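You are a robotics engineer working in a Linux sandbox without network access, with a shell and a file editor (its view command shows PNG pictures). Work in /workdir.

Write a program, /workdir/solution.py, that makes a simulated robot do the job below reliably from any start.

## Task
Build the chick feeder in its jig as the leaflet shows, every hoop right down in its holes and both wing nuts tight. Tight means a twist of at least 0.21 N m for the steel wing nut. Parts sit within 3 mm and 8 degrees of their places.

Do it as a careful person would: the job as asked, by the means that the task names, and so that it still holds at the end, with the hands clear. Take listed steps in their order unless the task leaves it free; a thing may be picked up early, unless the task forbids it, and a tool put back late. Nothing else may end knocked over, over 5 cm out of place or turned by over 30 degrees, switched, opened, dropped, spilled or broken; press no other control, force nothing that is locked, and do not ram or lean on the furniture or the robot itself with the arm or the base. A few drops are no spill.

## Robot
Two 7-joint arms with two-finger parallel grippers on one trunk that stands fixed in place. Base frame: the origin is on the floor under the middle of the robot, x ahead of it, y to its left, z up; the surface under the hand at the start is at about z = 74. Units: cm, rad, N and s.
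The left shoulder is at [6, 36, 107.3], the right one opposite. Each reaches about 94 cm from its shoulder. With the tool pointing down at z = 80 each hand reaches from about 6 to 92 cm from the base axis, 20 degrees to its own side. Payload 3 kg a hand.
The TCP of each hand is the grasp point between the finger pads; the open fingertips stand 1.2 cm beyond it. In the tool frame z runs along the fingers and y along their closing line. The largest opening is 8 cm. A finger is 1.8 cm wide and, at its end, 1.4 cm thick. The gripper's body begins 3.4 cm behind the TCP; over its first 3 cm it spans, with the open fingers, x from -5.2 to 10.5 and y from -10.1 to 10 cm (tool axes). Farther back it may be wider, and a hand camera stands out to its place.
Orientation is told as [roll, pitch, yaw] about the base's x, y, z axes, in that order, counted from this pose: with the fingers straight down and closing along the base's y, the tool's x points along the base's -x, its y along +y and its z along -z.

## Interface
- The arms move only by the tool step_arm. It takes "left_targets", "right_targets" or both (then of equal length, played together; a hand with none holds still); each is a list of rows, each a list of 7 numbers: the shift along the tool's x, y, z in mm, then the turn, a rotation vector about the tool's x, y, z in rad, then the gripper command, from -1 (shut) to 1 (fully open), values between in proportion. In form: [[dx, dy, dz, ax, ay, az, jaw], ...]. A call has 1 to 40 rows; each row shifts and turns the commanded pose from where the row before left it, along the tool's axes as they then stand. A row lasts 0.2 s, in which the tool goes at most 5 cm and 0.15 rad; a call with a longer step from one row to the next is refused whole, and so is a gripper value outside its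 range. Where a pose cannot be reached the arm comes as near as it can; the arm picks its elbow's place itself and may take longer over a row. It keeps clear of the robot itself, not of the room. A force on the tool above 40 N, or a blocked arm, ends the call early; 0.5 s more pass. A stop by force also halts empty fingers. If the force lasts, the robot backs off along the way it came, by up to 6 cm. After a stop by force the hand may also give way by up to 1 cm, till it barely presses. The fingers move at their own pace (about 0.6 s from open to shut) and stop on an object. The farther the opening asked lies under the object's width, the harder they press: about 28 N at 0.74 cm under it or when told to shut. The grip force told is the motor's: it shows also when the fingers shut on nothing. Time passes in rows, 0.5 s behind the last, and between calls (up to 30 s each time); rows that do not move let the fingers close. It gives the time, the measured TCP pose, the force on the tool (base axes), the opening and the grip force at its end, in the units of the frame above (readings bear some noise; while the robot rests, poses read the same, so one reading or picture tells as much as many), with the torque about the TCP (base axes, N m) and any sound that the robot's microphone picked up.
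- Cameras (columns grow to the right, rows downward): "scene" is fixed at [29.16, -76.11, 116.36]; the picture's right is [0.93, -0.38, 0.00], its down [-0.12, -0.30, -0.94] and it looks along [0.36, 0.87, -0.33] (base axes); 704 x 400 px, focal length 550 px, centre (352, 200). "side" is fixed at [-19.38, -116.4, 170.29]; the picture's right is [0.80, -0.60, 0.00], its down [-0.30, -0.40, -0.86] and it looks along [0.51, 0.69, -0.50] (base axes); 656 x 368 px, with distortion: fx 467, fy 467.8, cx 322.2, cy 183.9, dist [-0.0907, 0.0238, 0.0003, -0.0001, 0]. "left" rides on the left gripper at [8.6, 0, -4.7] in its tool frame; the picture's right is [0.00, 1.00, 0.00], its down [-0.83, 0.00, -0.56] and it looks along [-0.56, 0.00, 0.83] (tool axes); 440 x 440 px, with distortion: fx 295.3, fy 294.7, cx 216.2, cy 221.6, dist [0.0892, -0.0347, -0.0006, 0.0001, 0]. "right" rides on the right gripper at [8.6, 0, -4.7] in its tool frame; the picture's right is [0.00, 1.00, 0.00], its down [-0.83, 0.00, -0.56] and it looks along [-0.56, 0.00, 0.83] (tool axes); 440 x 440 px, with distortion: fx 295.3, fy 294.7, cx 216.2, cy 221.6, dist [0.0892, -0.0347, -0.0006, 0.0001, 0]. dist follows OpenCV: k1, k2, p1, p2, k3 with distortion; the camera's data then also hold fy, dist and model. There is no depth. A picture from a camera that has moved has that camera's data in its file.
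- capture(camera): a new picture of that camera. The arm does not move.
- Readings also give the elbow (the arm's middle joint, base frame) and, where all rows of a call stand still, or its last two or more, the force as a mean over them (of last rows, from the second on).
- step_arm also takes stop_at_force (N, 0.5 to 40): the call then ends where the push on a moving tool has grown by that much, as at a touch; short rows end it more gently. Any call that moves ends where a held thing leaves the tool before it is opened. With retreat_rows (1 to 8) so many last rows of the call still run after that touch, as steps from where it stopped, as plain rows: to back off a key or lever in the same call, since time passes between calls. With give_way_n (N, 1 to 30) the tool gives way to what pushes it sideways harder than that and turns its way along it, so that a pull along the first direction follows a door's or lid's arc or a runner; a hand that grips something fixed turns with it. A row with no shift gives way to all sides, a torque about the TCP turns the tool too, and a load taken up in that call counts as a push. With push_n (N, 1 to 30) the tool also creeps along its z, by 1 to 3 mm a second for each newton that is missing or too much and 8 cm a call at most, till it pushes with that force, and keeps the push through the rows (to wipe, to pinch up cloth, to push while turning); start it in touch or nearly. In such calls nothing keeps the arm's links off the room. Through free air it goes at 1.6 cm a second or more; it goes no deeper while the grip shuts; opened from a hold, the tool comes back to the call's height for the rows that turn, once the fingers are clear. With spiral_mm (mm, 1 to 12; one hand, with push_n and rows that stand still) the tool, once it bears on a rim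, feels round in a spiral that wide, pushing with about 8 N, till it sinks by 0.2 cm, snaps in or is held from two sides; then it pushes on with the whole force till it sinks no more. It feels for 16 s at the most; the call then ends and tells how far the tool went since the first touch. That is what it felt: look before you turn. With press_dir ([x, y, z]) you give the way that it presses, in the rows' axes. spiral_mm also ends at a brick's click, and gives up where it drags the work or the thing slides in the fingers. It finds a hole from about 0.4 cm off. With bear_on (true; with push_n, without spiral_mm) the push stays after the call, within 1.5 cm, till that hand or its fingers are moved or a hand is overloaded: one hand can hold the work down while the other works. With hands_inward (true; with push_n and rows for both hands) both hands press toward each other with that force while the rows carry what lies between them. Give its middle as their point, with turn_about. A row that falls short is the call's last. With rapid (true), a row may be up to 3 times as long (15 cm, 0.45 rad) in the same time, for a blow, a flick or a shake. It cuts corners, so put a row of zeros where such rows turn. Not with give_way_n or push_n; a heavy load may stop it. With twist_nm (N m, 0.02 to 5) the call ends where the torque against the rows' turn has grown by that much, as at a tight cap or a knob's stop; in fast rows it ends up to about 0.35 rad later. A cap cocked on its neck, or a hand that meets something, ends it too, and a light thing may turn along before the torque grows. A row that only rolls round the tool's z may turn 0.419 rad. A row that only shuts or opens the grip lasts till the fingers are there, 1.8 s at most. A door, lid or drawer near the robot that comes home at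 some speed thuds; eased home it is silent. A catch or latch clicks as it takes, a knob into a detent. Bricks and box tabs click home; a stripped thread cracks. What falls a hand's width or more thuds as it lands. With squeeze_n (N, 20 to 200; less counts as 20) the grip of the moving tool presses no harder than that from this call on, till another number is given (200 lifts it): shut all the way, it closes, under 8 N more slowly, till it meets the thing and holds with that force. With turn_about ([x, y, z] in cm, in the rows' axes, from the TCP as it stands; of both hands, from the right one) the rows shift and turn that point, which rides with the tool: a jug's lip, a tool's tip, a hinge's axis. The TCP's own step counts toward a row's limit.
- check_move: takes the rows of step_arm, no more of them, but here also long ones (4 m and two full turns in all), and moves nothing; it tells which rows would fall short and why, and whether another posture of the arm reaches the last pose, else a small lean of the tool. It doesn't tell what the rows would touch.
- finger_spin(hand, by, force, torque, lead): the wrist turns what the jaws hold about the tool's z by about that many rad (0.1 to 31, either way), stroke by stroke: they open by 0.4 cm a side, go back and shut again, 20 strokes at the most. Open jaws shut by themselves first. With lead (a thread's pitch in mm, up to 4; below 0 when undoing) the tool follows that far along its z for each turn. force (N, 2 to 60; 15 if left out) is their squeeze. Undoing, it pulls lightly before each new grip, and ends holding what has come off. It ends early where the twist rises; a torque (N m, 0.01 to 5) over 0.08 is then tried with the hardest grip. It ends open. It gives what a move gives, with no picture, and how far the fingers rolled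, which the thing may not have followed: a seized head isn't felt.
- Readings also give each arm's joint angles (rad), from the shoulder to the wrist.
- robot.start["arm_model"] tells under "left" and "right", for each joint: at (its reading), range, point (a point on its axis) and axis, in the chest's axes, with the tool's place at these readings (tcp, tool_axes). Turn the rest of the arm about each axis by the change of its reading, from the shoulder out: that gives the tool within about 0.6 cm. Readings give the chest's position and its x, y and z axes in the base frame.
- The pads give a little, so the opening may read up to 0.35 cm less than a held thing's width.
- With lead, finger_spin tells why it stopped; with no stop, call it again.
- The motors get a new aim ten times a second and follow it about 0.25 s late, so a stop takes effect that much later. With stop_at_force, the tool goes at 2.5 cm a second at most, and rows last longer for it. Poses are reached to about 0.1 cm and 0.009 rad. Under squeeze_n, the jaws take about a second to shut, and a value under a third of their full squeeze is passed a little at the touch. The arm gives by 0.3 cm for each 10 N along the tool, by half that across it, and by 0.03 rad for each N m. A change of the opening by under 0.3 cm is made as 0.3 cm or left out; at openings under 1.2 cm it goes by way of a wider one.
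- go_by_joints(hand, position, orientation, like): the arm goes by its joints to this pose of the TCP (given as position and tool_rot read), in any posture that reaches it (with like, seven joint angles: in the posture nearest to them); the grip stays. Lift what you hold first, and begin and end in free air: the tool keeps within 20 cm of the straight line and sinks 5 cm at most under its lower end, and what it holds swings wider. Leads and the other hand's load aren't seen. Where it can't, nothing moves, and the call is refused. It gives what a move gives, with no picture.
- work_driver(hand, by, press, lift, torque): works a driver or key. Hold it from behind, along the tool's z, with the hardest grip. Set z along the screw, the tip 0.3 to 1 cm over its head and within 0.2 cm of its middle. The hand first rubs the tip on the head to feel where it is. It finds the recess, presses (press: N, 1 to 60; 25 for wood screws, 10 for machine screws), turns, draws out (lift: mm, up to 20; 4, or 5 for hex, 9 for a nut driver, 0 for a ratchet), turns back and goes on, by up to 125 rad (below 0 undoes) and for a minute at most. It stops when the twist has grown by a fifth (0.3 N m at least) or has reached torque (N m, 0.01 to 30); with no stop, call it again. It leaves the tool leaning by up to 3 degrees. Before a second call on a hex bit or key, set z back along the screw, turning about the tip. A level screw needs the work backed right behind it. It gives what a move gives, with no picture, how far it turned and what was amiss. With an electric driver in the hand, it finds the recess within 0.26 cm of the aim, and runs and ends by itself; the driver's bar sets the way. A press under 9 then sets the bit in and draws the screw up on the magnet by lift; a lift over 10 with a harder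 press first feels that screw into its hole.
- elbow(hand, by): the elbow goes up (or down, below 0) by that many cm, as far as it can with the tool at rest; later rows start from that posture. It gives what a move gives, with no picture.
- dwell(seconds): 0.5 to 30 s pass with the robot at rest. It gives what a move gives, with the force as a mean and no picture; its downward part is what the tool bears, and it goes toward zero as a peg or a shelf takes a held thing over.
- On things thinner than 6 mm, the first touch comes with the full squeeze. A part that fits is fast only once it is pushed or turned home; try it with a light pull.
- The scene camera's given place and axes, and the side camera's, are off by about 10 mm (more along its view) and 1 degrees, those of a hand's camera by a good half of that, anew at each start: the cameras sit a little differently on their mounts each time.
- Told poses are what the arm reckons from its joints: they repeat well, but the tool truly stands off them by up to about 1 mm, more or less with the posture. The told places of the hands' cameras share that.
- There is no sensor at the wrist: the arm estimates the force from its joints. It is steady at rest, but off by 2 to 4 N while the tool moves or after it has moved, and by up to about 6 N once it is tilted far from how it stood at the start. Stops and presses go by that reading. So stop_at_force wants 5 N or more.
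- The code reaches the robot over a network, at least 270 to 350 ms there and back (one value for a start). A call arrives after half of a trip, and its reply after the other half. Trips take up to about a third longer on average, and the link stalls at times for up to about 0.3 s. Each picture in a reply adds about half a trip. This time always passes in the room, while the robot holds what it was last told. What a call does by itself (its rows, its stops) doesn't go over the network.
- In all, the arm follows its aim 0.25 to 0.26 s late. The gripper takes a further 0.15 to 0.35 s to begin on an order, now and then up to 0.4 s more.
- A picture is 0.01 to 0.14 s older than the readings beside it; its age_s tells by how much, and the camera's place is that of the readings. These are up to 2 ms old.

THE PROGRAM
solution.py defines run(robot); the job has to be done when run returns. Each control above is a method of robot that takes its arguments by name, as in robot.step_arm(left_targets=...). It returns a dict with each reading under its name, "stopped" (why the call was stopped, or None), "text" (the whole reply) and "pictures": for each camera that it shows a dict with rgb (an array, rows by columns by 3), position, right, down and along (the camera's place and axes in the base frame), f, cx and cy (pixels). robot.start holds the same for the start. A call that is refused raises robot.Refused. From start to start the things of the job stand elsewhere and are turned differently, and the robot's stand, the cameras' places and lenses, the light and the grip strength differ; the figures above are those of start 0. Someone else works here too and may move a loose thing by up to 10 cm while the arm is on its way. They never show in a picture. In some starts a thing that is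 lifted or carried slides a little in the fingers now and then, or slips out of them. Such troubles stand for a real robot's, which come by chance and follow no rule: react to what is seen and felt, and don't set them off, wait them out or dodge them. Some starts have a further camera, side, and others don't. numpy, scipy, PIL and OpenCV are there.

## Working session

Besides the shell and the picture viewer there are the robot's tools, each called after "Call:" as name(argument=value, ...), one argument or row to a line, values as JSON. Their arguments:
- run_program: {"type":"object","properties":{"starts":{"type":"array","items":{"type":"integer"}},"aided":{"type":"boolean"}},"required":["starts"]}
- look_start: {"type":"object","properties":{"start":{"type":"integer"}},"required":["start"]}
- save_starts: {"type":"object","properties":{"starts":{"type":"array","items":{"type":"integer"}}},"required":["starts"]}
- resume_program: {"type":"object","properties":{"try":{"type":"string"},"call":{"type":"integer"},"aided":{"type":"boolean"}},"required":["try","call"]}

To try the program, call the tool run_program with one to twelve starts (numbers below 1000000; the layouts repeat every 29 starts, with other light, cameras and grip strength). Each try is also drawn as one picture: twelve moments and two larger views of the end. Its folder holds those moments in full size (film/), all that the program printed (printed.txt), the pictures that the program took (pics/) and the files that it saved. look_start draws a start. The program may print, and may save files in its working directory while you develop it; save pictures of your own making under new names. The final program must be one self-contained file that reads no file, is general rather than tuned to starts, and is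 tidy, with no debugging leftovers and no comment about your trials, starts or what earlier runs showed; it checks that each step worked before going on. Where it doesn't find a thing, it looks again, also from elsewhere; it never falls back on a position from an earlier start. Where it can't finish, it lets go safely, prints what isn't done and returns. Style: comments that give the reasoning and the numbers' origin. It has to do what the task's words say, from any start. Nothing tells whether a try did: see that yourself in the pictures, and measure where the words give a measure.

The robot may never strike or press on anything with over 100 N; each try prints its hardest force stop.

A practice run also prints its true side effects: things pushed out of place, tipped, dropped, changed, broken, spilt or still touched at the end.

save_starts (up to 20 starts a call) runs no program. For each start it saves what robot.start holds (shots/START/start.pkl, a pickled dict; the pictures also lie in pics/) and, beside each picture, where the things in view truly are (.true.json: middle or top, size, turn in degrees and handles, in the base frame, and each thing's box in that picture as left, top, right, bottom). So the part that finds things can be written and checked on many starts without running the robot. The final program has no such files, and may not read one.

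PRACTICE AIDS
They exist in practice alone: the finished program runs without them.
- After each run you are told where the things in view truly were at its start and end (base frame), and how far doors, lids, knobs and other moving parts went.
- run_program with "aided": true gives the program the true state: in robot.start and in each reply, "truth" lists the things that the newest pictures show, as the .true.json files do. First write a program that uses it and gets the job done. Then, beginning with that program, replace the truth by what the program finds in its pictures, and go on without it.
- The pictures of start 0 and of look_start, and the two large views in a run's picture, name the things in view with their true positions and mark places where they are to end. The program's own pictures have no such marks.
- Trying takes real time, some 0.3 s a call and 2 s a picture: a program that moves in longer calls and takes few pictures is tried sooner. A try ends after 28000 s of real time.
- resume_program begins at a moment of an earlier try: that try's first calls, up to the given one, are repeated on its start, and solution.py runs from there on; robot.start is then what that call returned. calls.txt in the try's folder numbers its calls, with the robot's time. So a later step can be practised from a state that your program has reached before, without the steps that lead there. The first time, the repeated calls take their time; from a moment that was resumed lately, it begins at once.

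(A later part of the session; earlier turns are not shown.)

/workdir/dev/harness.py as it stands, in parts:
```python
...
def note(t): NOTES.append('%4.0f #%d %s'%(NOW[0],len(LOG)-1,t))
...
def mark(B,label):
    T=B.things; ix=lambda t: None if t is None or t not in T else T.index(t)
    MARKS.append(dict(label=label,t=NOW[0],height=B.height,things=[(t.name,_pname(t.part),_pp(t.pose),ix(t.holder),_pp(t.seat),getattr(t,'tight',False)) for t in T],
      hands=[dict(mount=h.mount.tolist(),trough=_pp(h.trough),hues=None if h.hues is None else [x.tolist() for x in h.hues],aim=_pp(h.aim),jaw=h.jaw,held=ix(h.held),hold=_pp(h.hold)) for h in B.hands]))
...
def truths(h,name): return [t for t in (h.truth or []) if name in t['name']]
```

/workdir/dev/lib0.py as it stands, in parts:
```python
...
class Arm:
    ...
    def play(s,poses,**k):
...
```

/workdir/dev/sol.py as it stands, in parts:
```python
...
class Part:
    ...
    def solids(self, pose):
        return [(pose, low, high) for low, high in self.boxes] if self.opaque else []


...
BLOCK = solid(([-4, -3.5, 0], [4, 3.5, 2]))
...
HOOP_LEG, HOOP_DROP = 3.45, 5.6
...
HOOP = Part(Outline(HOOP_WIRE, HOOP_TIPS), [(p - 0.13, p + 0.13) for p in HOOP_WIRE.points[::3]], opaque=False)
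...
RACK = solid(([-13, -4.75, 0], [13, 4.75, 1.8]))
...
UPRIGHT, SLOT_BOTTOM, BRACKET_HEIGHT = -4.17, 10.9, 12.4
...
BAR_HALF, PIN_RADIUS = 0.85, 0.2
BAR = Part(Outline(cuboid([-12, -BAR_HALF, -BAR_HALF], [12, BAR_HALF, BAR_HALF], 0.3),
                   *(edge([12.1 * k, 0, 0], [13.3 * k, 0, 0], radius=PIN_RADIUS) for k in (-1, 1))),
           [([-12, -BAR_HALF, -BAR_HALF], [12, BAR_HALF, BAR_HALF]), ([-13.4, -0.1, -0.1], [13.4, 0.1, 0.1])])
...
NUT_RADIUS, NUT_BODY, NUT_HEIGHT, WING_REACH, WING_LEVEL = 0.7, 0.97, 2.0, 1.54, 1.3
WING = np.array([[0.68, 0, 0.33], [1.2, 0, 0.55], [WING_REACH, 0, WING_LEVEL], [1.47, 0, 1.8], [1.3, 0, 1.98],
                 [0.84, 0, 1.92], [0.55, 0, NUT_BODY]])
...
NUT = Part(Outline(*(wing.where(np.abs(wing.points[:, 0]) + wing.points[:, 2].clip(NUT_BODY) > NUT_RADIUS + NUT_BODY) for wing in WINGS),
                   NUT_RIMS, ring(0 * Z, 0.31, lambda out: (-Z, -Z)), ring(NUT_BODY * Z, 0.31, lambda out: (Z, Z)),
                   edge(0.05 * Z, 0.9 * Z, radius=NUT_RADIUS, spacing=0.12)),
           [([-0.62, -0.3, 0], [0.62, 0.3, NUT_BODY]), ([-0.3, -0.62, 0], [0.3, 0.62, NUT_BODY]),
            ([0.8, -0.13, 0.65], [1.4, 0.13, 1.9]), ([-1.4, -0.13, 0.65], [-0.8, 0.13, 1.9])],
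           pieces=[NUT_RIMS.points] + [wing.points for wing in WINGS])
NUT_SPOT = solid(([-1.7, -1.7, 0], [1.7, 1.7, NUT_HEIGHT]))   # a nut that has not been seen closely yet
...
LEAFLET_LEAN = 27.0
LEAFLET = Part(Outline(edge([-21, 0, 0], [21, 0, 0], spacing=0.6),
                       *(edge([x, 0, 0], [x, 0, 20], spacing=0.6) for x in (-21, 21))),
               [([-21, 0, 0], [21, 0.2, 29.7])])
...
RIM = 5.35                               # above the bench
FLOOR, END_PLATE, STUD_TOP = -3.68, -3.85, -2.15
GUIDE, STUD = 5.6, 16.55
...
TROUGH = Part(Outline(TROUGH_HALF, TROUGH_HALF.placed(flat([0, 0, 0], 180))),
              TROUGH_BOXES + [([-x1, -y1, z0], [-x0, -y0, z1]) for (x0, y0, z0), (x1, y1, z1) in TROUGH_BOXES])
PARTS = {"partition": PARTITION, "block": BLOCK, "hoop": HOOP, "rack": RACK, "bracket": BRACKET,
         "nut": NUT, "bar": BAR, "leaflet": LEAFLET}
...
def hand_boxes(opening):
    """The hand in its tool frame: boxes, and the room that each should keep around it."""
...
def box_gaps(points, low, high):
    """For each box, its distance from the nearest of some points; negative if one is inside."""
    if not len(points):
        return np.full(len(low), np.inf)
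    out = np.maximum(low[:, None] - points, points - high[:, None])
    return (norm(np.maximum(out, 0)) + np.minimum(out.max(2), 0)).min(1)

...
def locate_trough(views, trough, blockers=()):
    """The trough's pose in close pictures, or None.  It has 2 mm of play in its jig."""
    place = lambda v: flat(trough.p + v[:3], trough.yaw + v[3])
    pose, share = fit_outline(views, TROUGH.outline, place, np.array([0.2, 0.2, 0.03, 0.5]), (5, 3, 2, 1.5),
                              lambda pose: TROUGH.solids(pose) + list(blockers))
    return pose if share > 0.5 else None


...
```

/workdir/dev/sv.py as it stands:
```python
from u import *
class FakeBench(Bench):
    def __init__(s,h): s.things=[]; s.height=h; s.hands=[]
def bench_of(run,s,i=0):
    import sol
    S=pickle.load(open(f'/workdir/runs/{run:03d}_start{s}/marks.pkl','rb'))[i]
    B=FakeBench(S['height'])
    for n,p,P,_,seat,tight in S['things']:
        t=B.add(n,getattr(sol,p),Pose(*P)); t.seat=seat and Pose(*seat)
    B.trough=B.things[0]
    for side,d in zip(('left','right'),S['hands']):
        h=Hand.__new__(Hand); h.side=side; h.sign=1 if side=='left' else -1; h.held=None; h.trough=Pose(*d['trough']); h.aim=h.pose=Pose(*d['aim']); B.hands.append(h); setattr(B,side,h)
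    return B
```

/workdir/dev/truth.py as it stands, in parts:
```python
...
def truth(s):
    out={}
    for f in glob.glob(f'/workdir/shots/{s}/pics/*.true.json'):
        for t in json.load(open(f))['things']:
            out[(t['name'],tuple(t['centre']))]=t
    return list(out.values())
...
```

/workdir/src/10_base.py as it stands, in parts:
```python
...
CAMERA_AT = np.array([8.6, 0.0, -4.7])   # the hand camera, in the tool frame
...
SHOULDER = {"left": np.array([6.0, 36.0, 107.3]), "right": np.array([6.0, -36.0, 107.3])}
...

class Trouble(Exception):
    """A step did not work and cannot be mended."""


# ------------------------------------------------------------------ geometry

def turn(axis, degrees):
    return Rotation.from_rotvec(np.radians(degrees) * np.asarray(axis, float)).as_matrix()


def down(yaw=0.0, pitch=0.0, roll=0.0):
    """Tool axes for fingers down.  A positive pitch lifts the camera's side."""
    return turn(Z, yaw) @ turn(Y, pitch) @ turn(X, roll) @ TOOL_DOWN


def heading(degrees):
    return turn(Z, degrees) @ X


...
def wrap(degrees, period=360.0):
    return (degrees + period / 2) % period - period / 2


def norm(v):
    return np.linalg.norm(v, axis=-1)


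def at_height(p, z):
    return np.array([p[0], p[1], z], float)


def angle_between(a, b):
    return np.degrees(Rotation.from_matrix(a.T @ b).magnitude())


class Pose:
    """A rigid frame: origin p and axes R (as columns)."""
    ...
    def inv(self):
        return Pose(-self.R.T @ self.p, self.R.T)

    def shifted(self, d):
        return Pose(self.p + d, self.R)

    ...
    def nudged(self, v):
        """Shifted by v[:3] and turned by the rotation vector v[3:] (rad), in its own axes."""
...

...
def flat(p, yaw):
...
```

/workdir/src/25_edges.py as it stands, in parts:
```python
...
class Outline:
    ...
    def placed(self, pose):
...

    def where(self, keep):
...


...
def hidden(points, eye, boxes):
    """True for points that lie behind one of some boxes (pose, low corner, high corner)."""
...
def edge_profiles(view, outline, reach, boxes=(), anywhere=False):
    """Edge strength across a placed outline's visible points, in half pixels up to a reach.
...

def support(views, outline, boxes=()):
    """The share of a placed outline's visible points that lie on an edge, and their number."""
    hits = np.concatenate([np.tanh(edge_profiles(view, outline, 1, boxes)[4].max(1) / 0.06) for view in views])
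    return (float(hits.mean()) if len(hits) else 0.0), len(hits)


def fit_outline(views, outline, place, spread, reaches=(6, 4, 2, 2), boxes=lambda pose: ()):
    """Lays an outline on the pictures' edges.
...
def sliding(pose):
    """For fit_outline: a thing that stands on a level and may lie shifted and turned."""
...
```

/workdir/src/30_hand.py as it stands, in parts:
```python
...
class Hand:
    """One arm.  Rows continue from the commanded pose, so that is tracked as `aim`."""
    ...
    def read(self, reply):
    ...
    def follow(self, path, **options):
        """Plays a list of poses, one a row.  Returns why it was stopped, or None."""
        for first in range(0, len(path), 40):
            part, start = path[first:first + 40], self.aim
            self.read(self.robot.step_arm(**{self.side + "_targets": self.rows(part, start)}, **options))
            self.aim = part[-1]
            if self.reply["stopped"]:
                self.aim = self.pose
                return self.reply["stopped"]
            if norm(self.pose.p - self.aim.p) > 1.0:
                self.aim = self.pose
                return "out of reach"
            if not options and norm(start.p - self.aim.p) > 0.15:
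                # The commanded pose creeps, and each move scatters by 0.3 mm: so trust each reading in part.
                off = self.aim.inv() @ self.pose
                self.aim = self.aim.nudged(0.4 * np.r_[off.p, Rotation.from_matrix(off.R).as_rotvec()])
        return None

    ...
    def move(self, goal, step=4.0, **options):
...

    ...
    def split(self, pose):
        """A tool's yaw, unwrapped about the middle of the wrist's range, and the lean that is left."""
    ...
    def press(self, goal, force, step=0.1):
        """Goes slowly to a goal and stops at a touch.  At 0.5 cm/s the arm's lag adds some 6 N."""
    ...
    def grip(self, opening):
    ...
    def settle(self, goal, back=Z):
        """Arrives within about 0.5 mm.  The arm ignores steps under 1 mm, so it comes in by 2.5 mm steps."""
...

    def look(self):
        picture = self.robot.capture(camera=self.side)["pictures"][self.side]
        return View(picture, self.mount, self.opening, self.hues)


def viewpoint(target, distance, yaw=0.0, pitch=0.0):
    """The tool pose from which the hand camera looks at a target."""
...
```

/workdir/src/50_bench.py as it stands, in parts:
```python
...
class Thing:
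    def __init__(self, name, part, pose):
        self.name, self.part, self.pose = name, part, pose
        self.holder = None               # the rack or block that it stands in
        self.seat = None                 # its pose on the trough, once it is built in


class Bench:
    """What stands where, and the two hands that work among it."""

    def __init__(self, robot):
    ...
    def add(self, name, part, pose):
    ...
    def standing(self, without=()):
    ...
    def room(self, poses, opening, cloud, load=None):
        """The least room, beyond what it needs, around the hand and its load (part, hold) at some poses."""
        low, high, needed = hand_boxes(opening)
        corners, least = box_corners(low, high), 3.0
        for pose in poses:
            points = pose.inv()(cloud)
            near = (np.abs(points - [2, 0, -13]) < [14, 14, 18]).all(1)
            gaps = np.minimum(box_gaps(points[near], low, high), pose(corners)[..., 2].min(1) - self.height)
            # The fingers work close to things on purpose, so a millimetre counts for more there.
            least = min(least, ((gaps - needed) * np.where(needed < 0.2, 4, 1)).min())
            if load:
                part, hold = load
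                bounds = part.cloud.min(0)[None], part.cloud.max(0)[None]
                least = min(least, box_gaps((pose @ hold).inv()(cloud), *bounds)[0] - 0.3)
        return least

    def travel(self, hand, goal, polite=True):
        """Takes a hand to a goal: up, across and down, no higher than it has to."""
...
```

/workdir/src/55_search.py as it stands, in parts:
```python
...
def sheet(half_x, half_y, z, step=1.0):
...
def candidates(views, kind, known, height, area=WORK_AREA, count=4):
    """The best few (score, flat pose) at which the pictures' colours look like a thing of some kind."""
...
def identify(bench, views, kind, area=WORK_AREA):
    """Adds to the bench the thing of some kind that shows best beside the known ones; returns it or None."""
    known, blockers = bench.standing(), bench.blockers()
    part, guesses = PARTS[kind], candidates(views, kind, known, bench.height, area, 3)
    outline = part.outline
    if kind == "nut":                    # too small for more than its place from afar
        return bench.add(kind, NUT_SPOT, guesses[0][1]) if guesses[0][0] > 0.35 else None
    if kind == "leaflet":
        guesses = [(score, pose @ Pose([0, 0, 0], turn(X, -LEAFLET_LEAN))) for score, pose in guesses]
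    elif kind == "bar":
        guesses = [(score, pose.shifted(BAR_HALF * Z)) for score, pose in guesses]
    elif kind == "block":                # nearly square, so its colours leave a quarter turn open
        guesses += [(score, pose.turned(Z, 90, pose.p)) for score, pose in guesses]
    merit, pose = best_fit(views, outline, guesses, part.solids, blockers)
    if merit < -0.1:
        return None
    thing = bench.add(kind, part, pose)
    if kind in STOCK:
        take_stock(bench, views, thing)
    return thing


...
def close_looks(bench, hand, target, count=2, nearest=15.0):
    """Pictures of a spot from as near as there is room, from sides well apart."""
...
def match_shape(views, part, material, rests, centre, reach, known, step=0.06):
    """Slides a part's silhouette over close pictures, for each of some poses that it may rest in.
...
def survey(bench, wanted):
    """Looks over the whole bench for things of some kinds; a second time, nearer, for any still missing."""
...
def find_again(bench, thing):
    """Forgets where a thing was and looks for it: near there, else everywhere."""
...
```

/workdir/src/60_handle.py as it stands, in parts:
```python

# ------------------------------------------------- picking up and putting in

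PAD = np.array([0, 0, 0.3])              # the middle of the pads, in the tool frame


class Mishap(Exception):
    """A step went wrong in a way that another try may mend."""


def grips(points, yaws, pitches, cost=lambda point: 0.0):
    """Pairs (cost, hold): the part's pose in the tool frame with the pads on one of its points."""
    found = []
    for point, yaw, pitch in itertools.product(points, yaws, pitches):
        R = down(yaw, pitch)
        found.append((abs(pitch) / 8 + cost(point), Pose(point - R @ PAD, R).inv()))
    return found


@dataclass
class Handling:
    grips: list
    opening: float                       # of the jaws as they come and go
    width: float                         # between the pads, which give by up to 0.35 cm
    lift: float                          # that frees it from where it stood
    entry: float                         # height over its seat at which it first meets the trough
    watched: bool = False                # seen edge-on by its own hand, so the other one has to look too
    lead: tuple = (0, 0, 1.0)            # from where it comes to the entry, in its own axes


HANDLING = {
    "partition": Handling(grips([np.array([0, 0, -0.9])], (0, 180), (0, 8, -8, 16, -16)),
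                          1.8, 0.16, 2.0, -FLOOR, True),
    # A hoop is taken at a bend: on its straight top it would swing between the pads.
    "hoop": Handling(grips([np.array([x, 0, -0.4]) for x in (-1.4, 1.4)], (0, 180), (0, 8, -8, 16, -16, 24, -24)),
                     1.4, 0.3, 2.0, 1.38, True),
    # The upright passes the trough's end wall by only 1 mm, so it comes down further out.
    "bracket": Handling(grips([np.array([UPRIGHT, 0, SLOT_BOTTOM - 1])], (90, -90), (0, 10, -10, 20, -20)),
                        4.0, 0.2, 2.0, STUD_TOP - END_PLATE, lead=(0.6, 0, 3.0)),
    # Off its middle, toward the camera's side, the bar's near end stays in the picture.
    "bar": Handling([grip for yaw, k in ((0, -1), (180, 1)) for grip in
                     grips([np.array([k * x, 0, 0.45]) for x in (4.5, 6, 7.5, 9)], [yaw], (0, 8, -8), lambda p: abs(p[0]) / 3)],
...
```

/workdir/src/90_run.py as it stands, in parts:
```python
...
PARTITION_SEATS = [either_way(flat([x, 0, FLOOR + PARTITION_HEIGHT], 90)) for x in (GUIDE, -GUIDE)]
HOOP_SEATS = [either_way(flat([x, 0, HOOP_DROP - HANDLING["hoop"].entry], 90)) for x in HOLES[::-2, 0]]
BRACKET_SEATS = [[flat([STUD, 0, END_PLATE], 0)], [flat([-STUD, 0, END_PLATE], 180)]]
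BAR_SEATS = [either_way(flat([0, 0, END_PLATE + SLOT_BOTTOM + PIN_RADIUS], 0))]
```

```bash
cd /workdir; cp -r src src_v1; python3 - <<'E'
def sub(f,a,b,c=1):
    s=open(f).read(); assert a in s,(f,a); open(f,'w').write(s.replace(a,b,c))
sub('src/10_base.py','''class Trouble(Exception):
    """A step did not work and cannot be mended."""
''','''class Trouble(Exception):
    """A step did not work and cannot be mended."""


class Mishap(Exception):
    """A step went wrong in a way that another try may mend."""


class Dropped(Mishap):
    """A thing has slipped out of the jaws."""
''')
sub('src/30_hand.py','''            self.aim = part[-1]
            if self.reply["stopped"]:''','''            self.aim = part[-1]
            if self.held and self.jaw == 0 and (self.opening < 0.04 or "left the tool" in (self.reply["stopped"] or "")):
                thing, self.held, self.aim = self.held, None, self.pose
                thing.pose = self.pose @ self.hold
                raise Dropped(f"the {thing.name} slipped out of the jaws")
            if self.reply["stopped"]:''')
sub('src/50_bench.py','''            gaps = np.minimum(box_gaps(points[near], low, high), pose(corners)[..., 2].min(1) - self.height)
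            # The fingers work close to things on purpose, so a millimetre counts for more there.
            least = min(least, ((gaps - needed) * np.where(needed < 0.2, 4, 1)).min())
''','''            # The fingers work close to things on purpose, so a millimetre counts for more there;
            # and the bench's height is known so well that it only has to be cleared.
            least = min(least, ((box_gaps(points[near], low, high) - needed) * np.where(needed < 0.2, 4, 1)).min(),
                        1 + (pose(corners)[..., 2].min(1) - self.height - needed).min() * 8)
''')
sub('src/25_edges.py','''def support(views, outline, boxes=()):
    """The share of a placed outline's visible points that lie on an edge, and their number."""
    hits = np.concatenate([np.tanh(edge_profiles(view, outline, 1, boxes)[4].max(1) / 0.06) for view in views])
''','''def support(views, outline, boxes=(), reach=1):
    """The share of a placed outline's visible points that lie within some pixels of an edge, and their number."""
    hits = np.concatenate([np.tanh(edge_profiles(view, outline, reach, boxes)[4].max(1) / (0.04 + 0.02 * reach))
                           for view in views])
''')
s=open('src/60_handle.py').read()
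open('src/60_handle.py','w').write('''
# ------------------------------------------------- picking up and putting in

PAD = np.array([0, 0, 0.3])              # the middle of the pads, in the tool frame


def grip_at(point, yaw, pitch, cost=0.0, rest=Pose([0, 0, 0])):
    """A pair (cost, hold): a part's pose in the tool frame with the pads on one of its points.

    The point and the hand's angles are given in a level frame, in which the part has the pose `rest`.
    """
    R = down(yaw, pitch)
    return cost + abs(pitch) / 8, Pose(point - R @ PAD, R).inv() @ rest


def grips(points, yaws, pitches):
    return [grip_at(np.array(point), yaw, pitch) for point, yaw, pitch in itertools.product(points, yaws, pitches)]


def pad_height(pitch):
    """How low the pads' middle may go over a level: their corners, 0.9 cm out and on, keep 1.5 mm off it."""
    return 0.15 + 0.9 * (np.cos(np.radians(pitch)) + abs(np.sin(np.radians(pitch))))


@dataclass
class Handling:
    grips: list
    opening: float                       # of the jaws as they come and go
    width: tuple                         # the least and most that the jaws read when shut on it
    entry: float = 0.0                   # height over its seat at which it first meets the trough
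    watched: bool = False                # seen edge-on by its own hand, so the other one has to look too
    lead: tuple = (0, 0, 1.0)            # from where it comes to the entry, in its own axes


NUT_PITCH = -25                          # at the studs: the box on the hand's back then clears the bracket
HANDLING = {
    "partition": Handling(grips([[0, 0, -0.9]], (0, 180), (0, 8, -8, 16, -16)), 1.8, (0.04, 0.4), -FLOOR, True),
    # A hoop is taken at a bend: on its straight top it would swing between the pads.
    "hoop": Handling(grips([[x, 0, -0.55] for x in (-1.4, 1.4)], (0, 180), (0, 8, -8, 16, -16, 24, -24)),
                     1.4, (0.04, 0.55), 1.38, True),
    # The upright passes the trough's end wall by only 1 mm, so it comes down further out.
    "bracket": Handling(grips([[UPRIGHT, 0, SLOT_BOTTOM - 1]], (90, -90), (0, 10, -10, 20, -20)),
                        4.0, (0.04, 0.45), STUD_TOP - END_PLATE, lead=(0.6, 0, 3.0)),
    # By its wing tips, which leaves its whole face in the camera's view.
    "nut": Handling(grips([[0, 0, 1.55]], (90, -90), [NUT_PITCH]), 4.4, (2.6, 3.3), 0.95),
    # Off its middle, toward the camera's side, the bar's near end stays in the picture.
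    "bar": Handling([grip_at(np.array([k * x, 0, pad_height(pitch) + 0.05 - BAR_HALF]), yaw, pitch, x / 3)
                     for yaw, k in ((0, -1), (180, 1)) for x in (4.5, 6, 7.5, 9) for pitch in (0, 8, -8)],
                    3.0, (1.3, 1.95), BRACKET_HEIGHT - SLOT_BOTTOM + 0.65),
}


def want(value, enough, weight=1.0):
    """A cost that is nothing where a margin is enough and rises ever faster below."""
    return weight * max(enough - value, 0) ** 2


def effort(bench, hand, tool, opening, cloud):
    """How hard it is for a hand to come down to a pose; infinite if it cannot."""
    slack = min(hand.slack(tool), hand.slack(tool.shifted(7 * Z)))
    if slack < 0.7:
        return np.inf
    room = bench.room([tool.shifted(rise * Z) for rise in (0, 2, 5)], opening, cloud)
    # With its camera toward the robot, a hand turns least.
    return np.inf if room < 0 else want(slack, 4, 0.5) + want(room, 1, 3) + abs(wrap(hand.split(tool)[0])) / 150


def plan(bench, things, handling, targets):
    """The easiest (cost, hand, thing, hold, index) that takes one of some things to one of some (cost, pose), or None."""
    cloud, starts, best = bench.cloud(), [], None
    for hand, thing, (cost, hold) in itertools.product(bench.hands, things, handling.grips):
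        tool = thing.pose @ hold.inv()
        cost += effort(bench, hand, tool, handling.opening, cloud) + norm(tool.p - SHOULDER[hand.side]) / 100
        if cost < np.inf:
            starts.append((cost, hand, thing, hold))
    for cost, hand, thing, hold in sorted(starts, key=lambda start: start[0]):
        cloud = bench.cloud([thing])
        for index, (extra, target) in enumerate(targets):
            if best is None or cost + extra < best[0]:
                total = cost + extra + effort(bench, hand, target @ hold.inv(), handling.opening, cloud)
                if total < (best[0] if best else np.inf):
                    best = total, hand, thing, hold, index
    return best


def leaning(hoop, degrees):
    """A hoop's pose with the same tips, leaning by some angle."""
    return Pose(hoop(-HOOP_DROP * Z), turn(Z, hoop.yaw) @ turn(X, degrees)) @ Pose(HOOP_DROP * Z)


def refit(bench, thing, views):
    """A standing thing's pose in close pictures, near the one it is thought to have; or None."""
    blockers, guess = bench.blockers([thing]), thing.pose
    boxes = lambda pose: thing.part.solids(pose) + blockers
    if thing.name == "hoop":
        guess = max((leaning(guess, lean) for lean in np.arange(-14, 15, 2)),
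                    key=lambda pose: support(views, HOOP.outline.placed(pose), blockers, 3)[0])
    # Hoops and partitions lean in their slots; a nut turns about its axis even when it lies.
    lean, spin = {"hoop": (2, 0.01), "partition": (2, 0.01), "nut": (0.01, 6)}.get(thing.name, (0.01, 0.01))
    place = lambda v: sliding(guess)(v).nudged(np.radians([0, 0, 0, v[3], 0, v[4]])).shifted(v[5] * Z)
    pose, _ = fit_outline(views, thing.part.outline, place, np.array([0.3, 0.3, 2, lean, spin, 0.03]), (9, 5, 3, 2), boxes)
    share, count = support(views[-1:], thing.part.outline.placed(pose), boxes(pose))
    note(f"refit {thing.name} {share:.2f} {count} moved {np.round(pose.p - thing.pose.p, 2)} {angle_between(pose.R, thing.pose.R):.1f}")
    return pose if share > 0.5 and count >= 8 else None


def resight(bench, thing, views):
    pose = refit(bench, thing, views)
    if pose is None:
        raise Mishap(f"the {thing.name} is not where it was")
    thing.pose = pose


def level_with(pose, like):
    """A pose's place and heading, but tilted like another."""
    return Pose(pose.p, turn(Z, wrap(pose.yaw - like.yaw)) @ like.R)


def pick(bench, hand, thing, hold, handling):
    """Looks at a thing once more, takes it and lifts it clear."""
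    hand.jaw, views = handling.opening, []
    tool = thing.pose @ hold.inv()
    above = tool.shifted((thing.top + 3.5 - tool.p[2]) * Z)
    # A picture from the side gives what one along the jaws' plane cannot.
    cloud = bench.cloud()
    sides = [above.shifted(3 * Z + k * 6 * above.R[:, 1]) for k in (-1, 1)] + [above.shifted(5 * Z)]
    aside = max(sides, key=lambda pose: min(hand.slack(pose), bench.room([pose], hand.jaw, cloud), 1.5))
    for pose in (aside, above):
        bench.travel(hand, pose)
        views.append(hand.look())
    resight(bench, thing, views)
    upright = leaning(thing.pose, 0) if thing.name == "hoop" else level_with(thing.pose, tool @ hold)
    tool = upright @ hold.inv()
    # The jaws come down where it is; if it leans, they then push it upright.
    around = tool.shifted(at_height((thing.pose @ hold.inv())(PAD) - tool(PAD), 0) * (thing.name == "hoop"))
    if (hand.move(around.shifted((above.p[2] - around.p[2]) * Z)) or hand.move(around.shifted(0.5 * Z), 0.5, stop_at_force=10)
            or hand.settle(tool)):
        hand.move(above)
        raise Mishap(f"the hand met something on its way to the {thing.name}")
    try:
        if norm(around.p - tool.p) < 0.4:
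            resight(bench, thing, views + [hand.look()])
        else:
            thing.pose = upright
        hand.grip(0)
        note(f"grip {hand.opening}")
        if not handling.width[0] < hand.opening < handling.width[1]:
            raise Mishap(f"the jaws did not shut on the {thing.name}")
    except Mishap:
        hand.grip(handling.opening)
        hand.move(above)
        raise
    # The pads centre and square it; along them it stays where it stood.
    off = hand.pose.inv()(thing.pose(hold.inv()(PAD))) - PAD
    hand.held, hand.hold = thing, hold.shifted(off * [1, 0, 1])
    hand.move(hand.aim.shifted(2 * Z), 0.4)


def let_go(bench, hand, opening):
    """Opens the jaws, at first only a little so that they do not fling the thing over, and leaves upward."""
    thing, hand.held = hand.held, None
    thing.pose = hand.pose @ hand.hold
    hand.grip(hand.opening + 0.5)
    hand.grip(opening)
    hand.move(hand.aim.shifted((thing.top + 3 - hand.aim.p[2]) * Z), 0.6)


def set_down(bench, hand, target, opening):
    """Puts the held thing on the bench."""
    tool = target.shifted((hand.trough.p[2] - RIM - bench.height) * Z) @ hand.hold.inv()
    bench.travel(hand, tool.shifted(2.5 * Z))
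    hand.move(tool.shifted(1.0 * Z))
    hand.press(tool, 6, 0.15)            # it lands early if it has slid down between the pads
    let_go(bench, hand, opening)


def watch_from(bench, hand, target):
    """Brings the other hand to where it sees what this one holds from the side."""
    other, cloud = bench.other(hand), bench.cloud()
    poses = [viewpoint(target, distance, -other.sign * yaw, pitch) for distance in (24, 28)
             for yaw, pitch in ((52, -26), (40, -24), (62, -20), (45, -14))]
    blockers = bench.blockers([bench.trough])
    usable = [pose for pose in poses if other.slack(pose) > 2 and bench.room([pose], 8, cloud) > 1]
    if not usable:
        return None
    pose = min(usable, key=lambda pose: hidden(target + sheet(3, 2, 3), pose(CAMERA_AT), blockers).mean().round(1))
    if norm(pose.p - other.aim.p) > 2:
        other.jaw = 8.0
        bench.travel(other, pose, polite=False)
    return other


def follow_trough(bench, hand, view, blockers):
    """Corrects this arm's idea of the trough, and of all that is built into it."""
    trough = locate_trough([view], hand.trough, blockers)
    if trough is not None:
        note(f"trough {hand.side} {np.round(trough.p - hand.trough.p, 2)} {trough.yaw - hand.trough.yaw:.2f}")
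        hand.trough = trough
    for thing in bench.things:
        if thing.seat is not None:
            thing.pose = hand.trough @ thing.seat


def measure_hold(bench, hand, watcher):
    """Finds from pictures how the held thing now sits in the jaws, and where the trough is."""
    part, views = hand.held.part, [hand.look()]
    own = hand.solids()
    around = bench.blockers([bench.trough]) + own + part.solids(hand.pose @ hand.hold)
    if watcher:
        views.append(watcher.look())
        follow_trough(bench, watcher, views[1], around)
    follow_trough(bench, hand, views[0], around)
    if watcher:
        # Both see the same trough, which takes out the difference between the two arms' reckoning.
        views[1].cam = hand.trough @ watcher.trough.inv() @ views[1].cam
    blockers = bench.blockers() + own
    boxes = lambda pose: part.solids(pose) + blockers

    def slid(hold, x, y, z, roll, pitch, yaw):
        R = Rotation.from_rotvec([roll, pitch, yaw], degrees=True).as_matrix()
        return hand.pose @ Pose(PAD + [x, y, z] - R @ PAD, R) @ hold

    def shown(pose, reach=1):
        return np.mean([support([view], part.outline.placed(pose), boxes(pose), reach)[0] for view in views])

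    def fit(guess, reaches):
        hold = hand.pose.inv() @ guess
        pose, _ = fit_outline(views, part.outline, lambda v: slid(hold, *v),
                              np.array([0.2, 0.02, 0.2, 0.5, 3, 0.3]), reaches, boxes)
        # Of two that fit alike, the one that has moved less is the likelier.
        return shown(pose) - 0.05 * norm(pose(part.cloud) - guesses[0](part.cloud)).mean(), pose

    # It may have slid down between the pads, or swung about them.
    guesses = [slid(hand.hold, 0, 0, 0, 0, pitch, 0).shifted(-drop * Z)
               for drop in (0, -0.3, 0.3, 0.6, 0.9, 1.2, 1.5) for pitch in (0, -3, 3, -7, 7, -12, 12)]
    likeliest = sorted(guesses, key=lambda pose: -shown(pose, 3))[:3]
    share, pose = max([fit(guesses[0], (6, 4, 2, 1.5))] + [fit(guess, (4, 3, 2, 1.5)) for guess in likeliest],
                      key=lambda found: found[0])
    change = guesses[0].inv() @ pose
    note(f"hold {hand.held.name} {share:.2f} {np.round(change.p, 2)} {np.round(Rotation.from_matrix(change.R).as_rotvec(degrees=True), 1)}")
    if share > 0.4:
        hand.hold = hand.pose.inv() @ pose


def insert(bench, hand, seat, handling):
    """Puts the held thing into its seat on the trough, lets go and leaves upward."""
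    thing = hand.held
    tool = lambda rise, aside=np.zeros(3): hand.trough @ seat.shifted(rise * Z + aside) @ hand.hold.inv()
    hover, lead = handling.entry + 0.4, seat.R @ handling.lead
    bench.travel(hand, tool(hover, lead))
    watcher = watch_from(bench, hand, hand.trough(seat.p) - 1.5 * Z) if handling.watched else None
    measure_hold(bench, hand, watcher)
    hand.move(tool(hover + 0.5, lead * [1, 1, 0]))
    # The first tries go by the pictures alone; later ones feel around, in steps of the holes' play.
    for aside in [np.zeros(3)] * 2 + [0.09 * heading(60 * i) for i in range(6)] + [0.18 * heading(45 * i) for i in range(8)]:
        for _ in range(3):
            before = tool(hover)
            measure_hold(bench, hand, watcher)
            hand.settle(tool(hover, aside))
            if norm(tool(hover).p - before.p) < 0.4:
                break
        stopped = hand.press(tool(handling.entry - 0.45, aside), 6)
        left = hand.pose.p[2] - tool(0).p[2]
        note(f"probe {aside} {bool(stopped)} {handling.entry - left:.2f} F {hand.force}")
        if left < handling.entry - 0.2:
            stopped = hand.press(tool(-0.25), 8, 0.15)
            left = hand.pose.p[2] - tool(0).p[2]
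            note(f"home {bool(stopped)} {left:.2f} F {hand.force}")
            if left < 0.4:
                break
        hand.move(hand.aim.shifted((tool(hover + 0.3).p[2] - hand.aim.p[2]) * Z), 0.4)
    else:
        raise Trouble(f"the {thing.name} would not go into its place")
    if thing.name == "hoop":
        # In the middle of its holes a hoop falls over by 7.5 degrees; against their wall, 1 mm off, it stands.
        hand.move(hand.aim.shifted(0.4 * Z), 0.3)
        hand.move(tool(0, 0.12 * X), 0.25)
    let_go(bench, hand, min(handling.opening, 1.1) if thing.name == "hoop" else handling.opening)
    thing.holder, thing.seat, thing.pose = None, seat, hand.trough @ seat


def either_way(pose):
    return [pose, pose.turned(Z, 180, pose.p)]


def build_in(bench, kind, places):
    """Fills places on the trough, each a list of equally good seats, with things of one kind."""
    handling = HANDLING[kind]
    for seats in places:
        for _ in range(8):
            loose = [t for t in bench.things if t.name == kind and t.seat is None]
            if not loose and survey(bench, [kind]):
                raise Trouble(f"there is no {kind} left to be seen")
            # Left to right on the bench as on the trough, so each arm works on its own side.
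            loose = sorted([t for t in bench.things if t.name == kind and t.seat is None], key=lambda t: -t.pose.p[1])
            thing, targets = loose[0], [(0, bench.trough.pose @ seat) for seat in seats]
            mark(bench, kind)
            try:
                if kind == "nut":
                    stand_up(bench, thing, targets)
                choice = plan(bench, [thing] if kind in ("hoop", "nut") else loose, handling, targets)
                if choice is None:
                    raise Trouble(f"no hand can get at the {kind}")
                cost, hand, thing, hold, index = choice
                note(f"plan {kind} {hand.side} {cost:.1f} {np.round(thing.pose.p, 1)} pitch {angle_between((thing.pose @ hold.inv()).R, down(hand.split(thing.pose @ hold.inv())[0])):.0f} yaw {hand.split(thing.pose @ hold.inv())[0]:.0f}")
                pick(bench, hand, thing, hold, handling)
                insert(bench, hand, seats[index], handling)
                if kind == "nut":
                    mark(bench, "screw")
                    run_down(bench, thing)
                break
            except Mishap as mishap:
                print(f"trying again: {mishap}")
                note(f"MISHAP {mishap}")
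                find_again(bench, thing)
        else:
            raise Trouble(f"a {kind} could not be put in")
''')
sub('src/50_bench.py','''        self.seat = None                 # its pose on the trough, once it is built in
''','''        self.seat = None                 # its pose on the trough, once it is built in

    @property
    def top(self):
        return self.pose(self.part.cloud)[:, 2].max()
''')
sub('src/30_hand.py','''    def look(self):''','''    def solids(self):
        return [(self.pose, low, high) for low, high, _ in zip(*hand_boxes(self.opening))]

    def look(self):''')
open('src/70_nuts.py','w').write('''

# ------------------------------------------------------------- the wing nuts

LYING = Pose(NUT_RADIUS * Z, turn(X, 90))     # a nut on its side, with its wings level
# Near the bench the hand can pitch from -27 degrees, where its camera comes near it, to 46, where
# the box on its back does.  That turns a lying nut to within 17 degrees of upright; it falls the rest.
LOW_PITCH, HIGH_PITCH = -27, 46
TIPPED = Pose(NUT_RADIUS * np.sin(np.radians(90 + LOW_PITCH - HIGH_PITCH)) * Z, turn(X, 90 + LOW_PITCH - HIGH_PITCH))


def across_lying_nut(yaw, pitch):
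    """A grip midway between the two points of a lying nut that the pads will meet."""
    points = LYING(np.vstack([WING, WING * [-1, 1, 1], [[NUT_RADIUS, 0, 0], [-NUT_RADIUS, 0, 0]]]))
    along = points @ heading(yaw + 90)
    ends = [np.average(points, axis=0, weights=np.exp(k * along / 0.08)) for k in (-1, 1)]
    askew = abs((ends[1] - ends[0]) @ heading(yaw))
    return grip_at(at_height((ends[0] + ends[1]) / 2, pad_height(pitch)), yaw, pitch, 2 * askew, LYING)


TURNING_UP = Handling([grip_at(np.array([0, -WING_LEVEL - 0.05, pad_height(HIGH_PITCH)]), -90, HIGH_PITCH, 0, LYING)],
                      4.4, (2.6, 3.3))
ANY_WAY = list(itertools.product(range(0, 360, 15), (-24, -17, -9, 0, 12, 24, 38)))
MOVING_LYING = Handling([across_lying_nut(yaw, pitch) for yaw, pitch in ANY_WAY], 4.2, (1.4, 3.3))
MOVING_UPRIGHT = Handling([grip_at(pad_height(pitch) * Z, yaw, pitch, 2 * abs(np.sin(np.radians(2 * yaw))))
                           for yaw, pitch in ANY_WAY], 4.2, (1.0, 3.3))


def study_nut(bench, nut):
    """Finds out from close by how a nut stands or lies."""
    hand = max(bench.hands, key=lambda hand: min(hand.slack(Pose(nut.pose.p + 8 * Z, down())), 8) - norm(hand.aim.p - nut.pose.p) / 8)
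    centre = nut.pose(nut.part.cloud.mean(0))
    views, level = close_looks(bench, hand, at_height(centre, bench.height + 0.7)), (hand.trough.p[2] - RIM) * Z
    others, blockers, fits = bench.standing([nut]), bench.blockers([nut]), []
    # An upright nut mirrors the wood in its sides, so the edges decide between the two ways.
    for rests in ([flat(level, yaw) for yaw in range(0, 180, 15)], [flat(level, yaw) @ LYING for yaw in range(0, 360, 15)]):
        for share, guess in match_shape(views, NUT, "steel", rests, centre, 3.0, others)[:2] if views else []:
            place = lambda v: sliding(guess)(v).nudged([0, 0, 0, 0, 0, np.radians(v[3])]).shifted(v[4] * Z)
            pose, edges = fit_outline(views, NUT.outline, place, np.array([0.1, 0.1, 6, 8, 0.05]), (5, 3, 2, 1.5),
                                      lambda pose: NUT.solids(pose) + blockers)
            fits.append((edges + 0.2 * share, pose))
    merit, pose = max(fits, key=lambda fit: fit[0], default=(0, None))
    note(f"study {hand.side} {[round(f[0], 2) for f in fits]} {pose and np.round(pose(Z), 1)} {pose and round(pose.R[2, 2])}")
    if merit < 0.6:
        bench.add("blemish", NUT_SPOT, nut.pose) if nut.part is NUT_SPOT else None
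        raise Mishap("there is no nut where one seemed to be")
    nut.part, nut.pose = NUT, pose


def free_spots(bench, nut, rest, handling, hands):
    """Pairs (cost, flat pose) on the near half of the bench where one of some hands could take a resting nut."""
    cloud, spots = bench.cloud([nut]), []
    for x, y in itertools.product((40, 46, 54, 62), range(-42, 43, 7)):
        if norm(cloud[:, :2] - [x, y]).min() > 5:
            for yaw in range(0, 360, 45):
                spot = flat([x, y, bench.height], yaw)
                cost = min(effort(bench, hand, spot @ rest @ hold.inv(), handling.opening, cloud)
                           for hand in hands for _, hold in handling.grips)
                if cost < np.inf:
                    spots.append((cost + norm(spot.p - nut.pose.p) / 30, spot))
    return sorted(spots, key=lambda spot: spot[0])


def stand_up(bench, nut, targets):
    """Moves and turns a nut until it stands upright where a hand can take it to its stud."""
    cloud, upright = bench.cloud(), HANDLING["nut"]
    able = [hand for hand in bench.hands if any(effort(bench, hand, target @ hold.inv(), upright.opening, cloud) < np.inf
                                                for _, target in targets for _, hold in upright.grips)]
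    for _ in range(7):
        study_nut(bench, nut)
        if nut.pose.R[2, 2] > 0.7:
            direct = plan(bench, [nut], upright, targets)
            if direct and direct[0] < 9:
                return
            ways = [(MOVING_UPRIGHT, free_spots(bench, nut, Pose([0, 0, 0]), upright, able), Pose([0, 0, 0]))]
        else:
            ways = [(TURNING_UP, free_spots(bench, nut, Pose([0, 0, 0]), upright, able), TIPPED),
                    (MOVING_LYING, free_spots(bench, nut, LYING, TURNING_UP, bench.hands), LYING)]
        for handling, spots, rest in ways:
            choice = plan(bench, [nut], handling, [(cost, spot @ rest) for cost, spot in spots])
            if choice and (handling is not TURNING_UP or choice[0] < 13):
                break
        else:
            raise Trouble("no hand can get at the nut")
        cost, hand, _, hold, index = choice
        note(f"plan nut move {hand.side} {cost:.1f} up={handling is TURNING_UP} to {np.round(spots[index][1].p)} {spots[index][1].yaw:.0f} pitch {angle_between((nut.pose @ hold.inv()).R, down(hand.split(nut.pose @ hold.inv())[0])):.0f} yaw {hand.split(nut.pose @ hold.inv())[0]:.0f}")
        pick(bench, hand, nut, hold, handling)
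        set_down(bench, hand, spots[index][1] @ rest, handling.opening)
    raise Trouble("the nut would not stand up")


NUT_TRAVEL, THREAD_PITCH = 0.57, 0.1


def run_down(bench, nut):
    """Screws a nut down its stud in quarter turns and tightens it."""
    def tool(hand, swing, sunk=0.0):
        R = down(hand.trough.yaw + (180 if nut.seat.p[0] > 0 else 0) + swing, NUT_PITCH)
        return Pose(hand.trough(nut.seat.p) + (1.55 - sunk) * Z - R @ PAD, R)

    def arc(start, end, sunk, step, sink=0.0):
        n = int(np.ceil(abs(end - start) / step))
        return [tool(hand, start + (end - start) * t, sunk + sink * t) for t in np.arange(1, n + 1) / n]

    hand = max(bench.hands, key=lambda hand: min(hand.slack(tool(hand, swing)) for swing in (-45, 0, 45)))
    hand.jaw = 4.4
    bench.travel(hand, tool(hand, 0, -3))
    follow_trough(bench, hand, hand.look(), bench.blockers([bench.trough]) + hand.solids())
    hand.settle(tool(hand, 0))
    start, turned = 0, 0
    for stroke in range(34):
        sunk = min(THREAD_PITCH * turned / 360, NUT_TRAVEL)
        hand.grip(0)
        m0, width, f0 = hand.moment[2], hand.opening, hand.force
        stopped = hand.follow(arc(start, -45, sunk, 6, 0.025), twist_nm=0.45)
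        now = wrap(hand.split(hand.pose)[0] - hand.split(tool(hand, 0))[0])
        m1, w1, f1 = hand.moment[2], hand.opening, hand.force
        hand.grip(4.4)
        hand.look()
        note(f"stroke {stroke} turned {turned:.0f} {start:.0f}->{now:.0f} w {width} {w1} M {m0:.2f} {m1:.2f} {hand.moment[2]:.2f} F {f0} {f1} {hand.force} {bool(stopped)} {[(t['centre'], t['yaw'], t['tilt']) for t in truths(hand, 'nut') if norm(t['centre'] - nut.pose.p) < 3]}")
        turned += start - now
        if m1 - hand.moment[2] > 0.3 and turned > 1900:
            break
        start = min(now + 90, 45)
        hand.follow(arc(now, start, sunk, 8))
    nut.seat = nut.seat.shifted(-NUT_TRAVEL * Z)
    hand.move(hand.aim.shifted(4 * Z), 0.8)
''')
sub('src/90_run.py','BAR_SEATS =','NUT_SEATS = [either_way(flat([x, 0, STUD_TOP - HANDLING["nut"].entry], 90)) for x in (STUD, -STUD)]\nBAR_SEATS =')
sub('src/55_search.py','''    part, guesses = PARTS[kind], candidates(views, kind, known, bench.height, area, 3)
    outline = part.outline
    if kind == "nut":                    # too small for more than its place from afar
        return bench.add(kind, NUT_SPOT, guesses[0][1]) if guesses[0][0] > 0.35 else None
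''','''    part, guesses = PARTS[kind], candidates(views, kind, known, bench.height, area, 8 if kind == "nut" else 3)
    outline = part.outline
    if kind == "nut":
        # Too small for more than its place from afar.  Grey patches on the bench's far edge are less likely.
        score, pose = max(guesses, key=lambda guess: guess[0] - 0.3 * (norm(guess[1].p[:2]) > 88))
        return bench.add(kind, NUT_SPOT, pose) if score > 0.35 else None
''')
E
dev/build.sh; cd dev; cat >> sv.py <<'E'
def final_bench(s):
    """state at nut time from the truth"""
    import sol
    B=FakeBench(74.); T=truth(s); g=lambda n:[t for t in T if t['name']==n]
    c=g('feeder trough')[0]['centre']; TP=flat([c[0],c[1],79.35],90)
    B.trough=B.add('trough',TROUGH,TP)
    for n,seats in (('partition',PARTITION_SEATS),('hoop',HOOP_SEATS),('bracket',BRACKET_SEATS)):
        for x in seats: B.add(n,PARTS[n],TP@x[0]).seat=x[0]
    h=g('wire hoop'); B.add('rack',RACK,flat(at_height(np.mean([x['centre'] for x in h],0),74),h[0]['yaw']))
    p=g('trough partition'); B.add('block',BLOCK,flat(at_height(np.mean([x['centre'] for x in p],0),74),p[0]['yaw']))
    b=g('red spinner bar')[0]; B.add('bar',BAR,flat(at_height(b['centre'],74.85),b['yaw']))
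    B.add('leaflet',LEAFLET,flat([c[0]+25.5,c[1],74],-90)@Pose([0,0,0],turn(X,-LEAFLET_LEAN)))
    for n in g('steel wing nut'):
        P=flat(at_height(n['centre'],74),n['yaw'])
        B.add('nut',NUT,P@LYING@Pose(-Z) if n['tilt'] else P)
    for side in ('left','right'):
        h=Hand.__new__(Hand); h.side=side; h.sign=1 if side=='left' else -1; h.held=None; h.trough=TP; B.hands.append(h); setattr(B,side,h)
    return B
E
cat > t.py <<'E'
from sv import *
import time
I=Pose([0,0,0])
def desc(c,nut):
    if c is None: return 'NONE'
    T=nut.pose@c[3].inv(); y,lean=c[1].split(T)
    return '%.1f %s y%.0f p%.0f'%(c[0],c[1].side[0],y,np.degrees(np.arcsin(-lean[0,2])))
for s in range(29):
    B=final_bench(s); out=[]
    for nut in [t for t in B.things if t.name=='nut']:
        h=MOVING_UPRIGHT if nut.pose.R[2,2]>.7 else MOVING_LYING
        tg=[(0,flat([42,-7,74],y)@(I if h is MOVING_UPRIGHT else LYING)) for y in range(0,360,90)]
        up=plan(B,[nut],TURNING_UP,[(0,flat([42,-7,74],y)@TIPPED) for y in range(0,360,90)]) if h is MOVING_LYING else None
        out.append(desc(plan(B,[nut],h,tg),nut)+(' UP '+desc(up,nut) if up else ''))
    cl=B.cloud([t for t in B.things if t.name=='nut'])
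    sw=[]
    for hand,k in ((B.left,1),(B.right,-1)):
        P=[Pose(B.trough.pose([k*STUD,0,-3.67+1.55])-down(90+(180 if k>0 else 0)+a,-25)@PAD,down(90+(180 if k>0 else 0)+a,-25)) for a in (-45,-20,0,20,45)]
        sw.append('%.1f/%.1f'%(min(map(hand.slack,P)),B.room(P,4.4,cl)))
    print(s,out,sw)
t0=time.time(); sp=free_spots(B,nut,I,HANDLING['nut'],[B.left]); print(len(sp),time.time()-t0)
E
python3 t.py
```

```text
Traceback (most recent call last):
  File "/workdir/dev/t.py", line 9, in <module>
    B=final_bench(s); out=[]
  File "/workdir/dev/sv.py", line 18, in final_bench
    c=g('feeder trough')[0]['centre']; TP=flat([c[0],c[1],79.35],90)
      ~~~~~~~~~~~~~~~~~~^^^
IndexError: list index out of range
```

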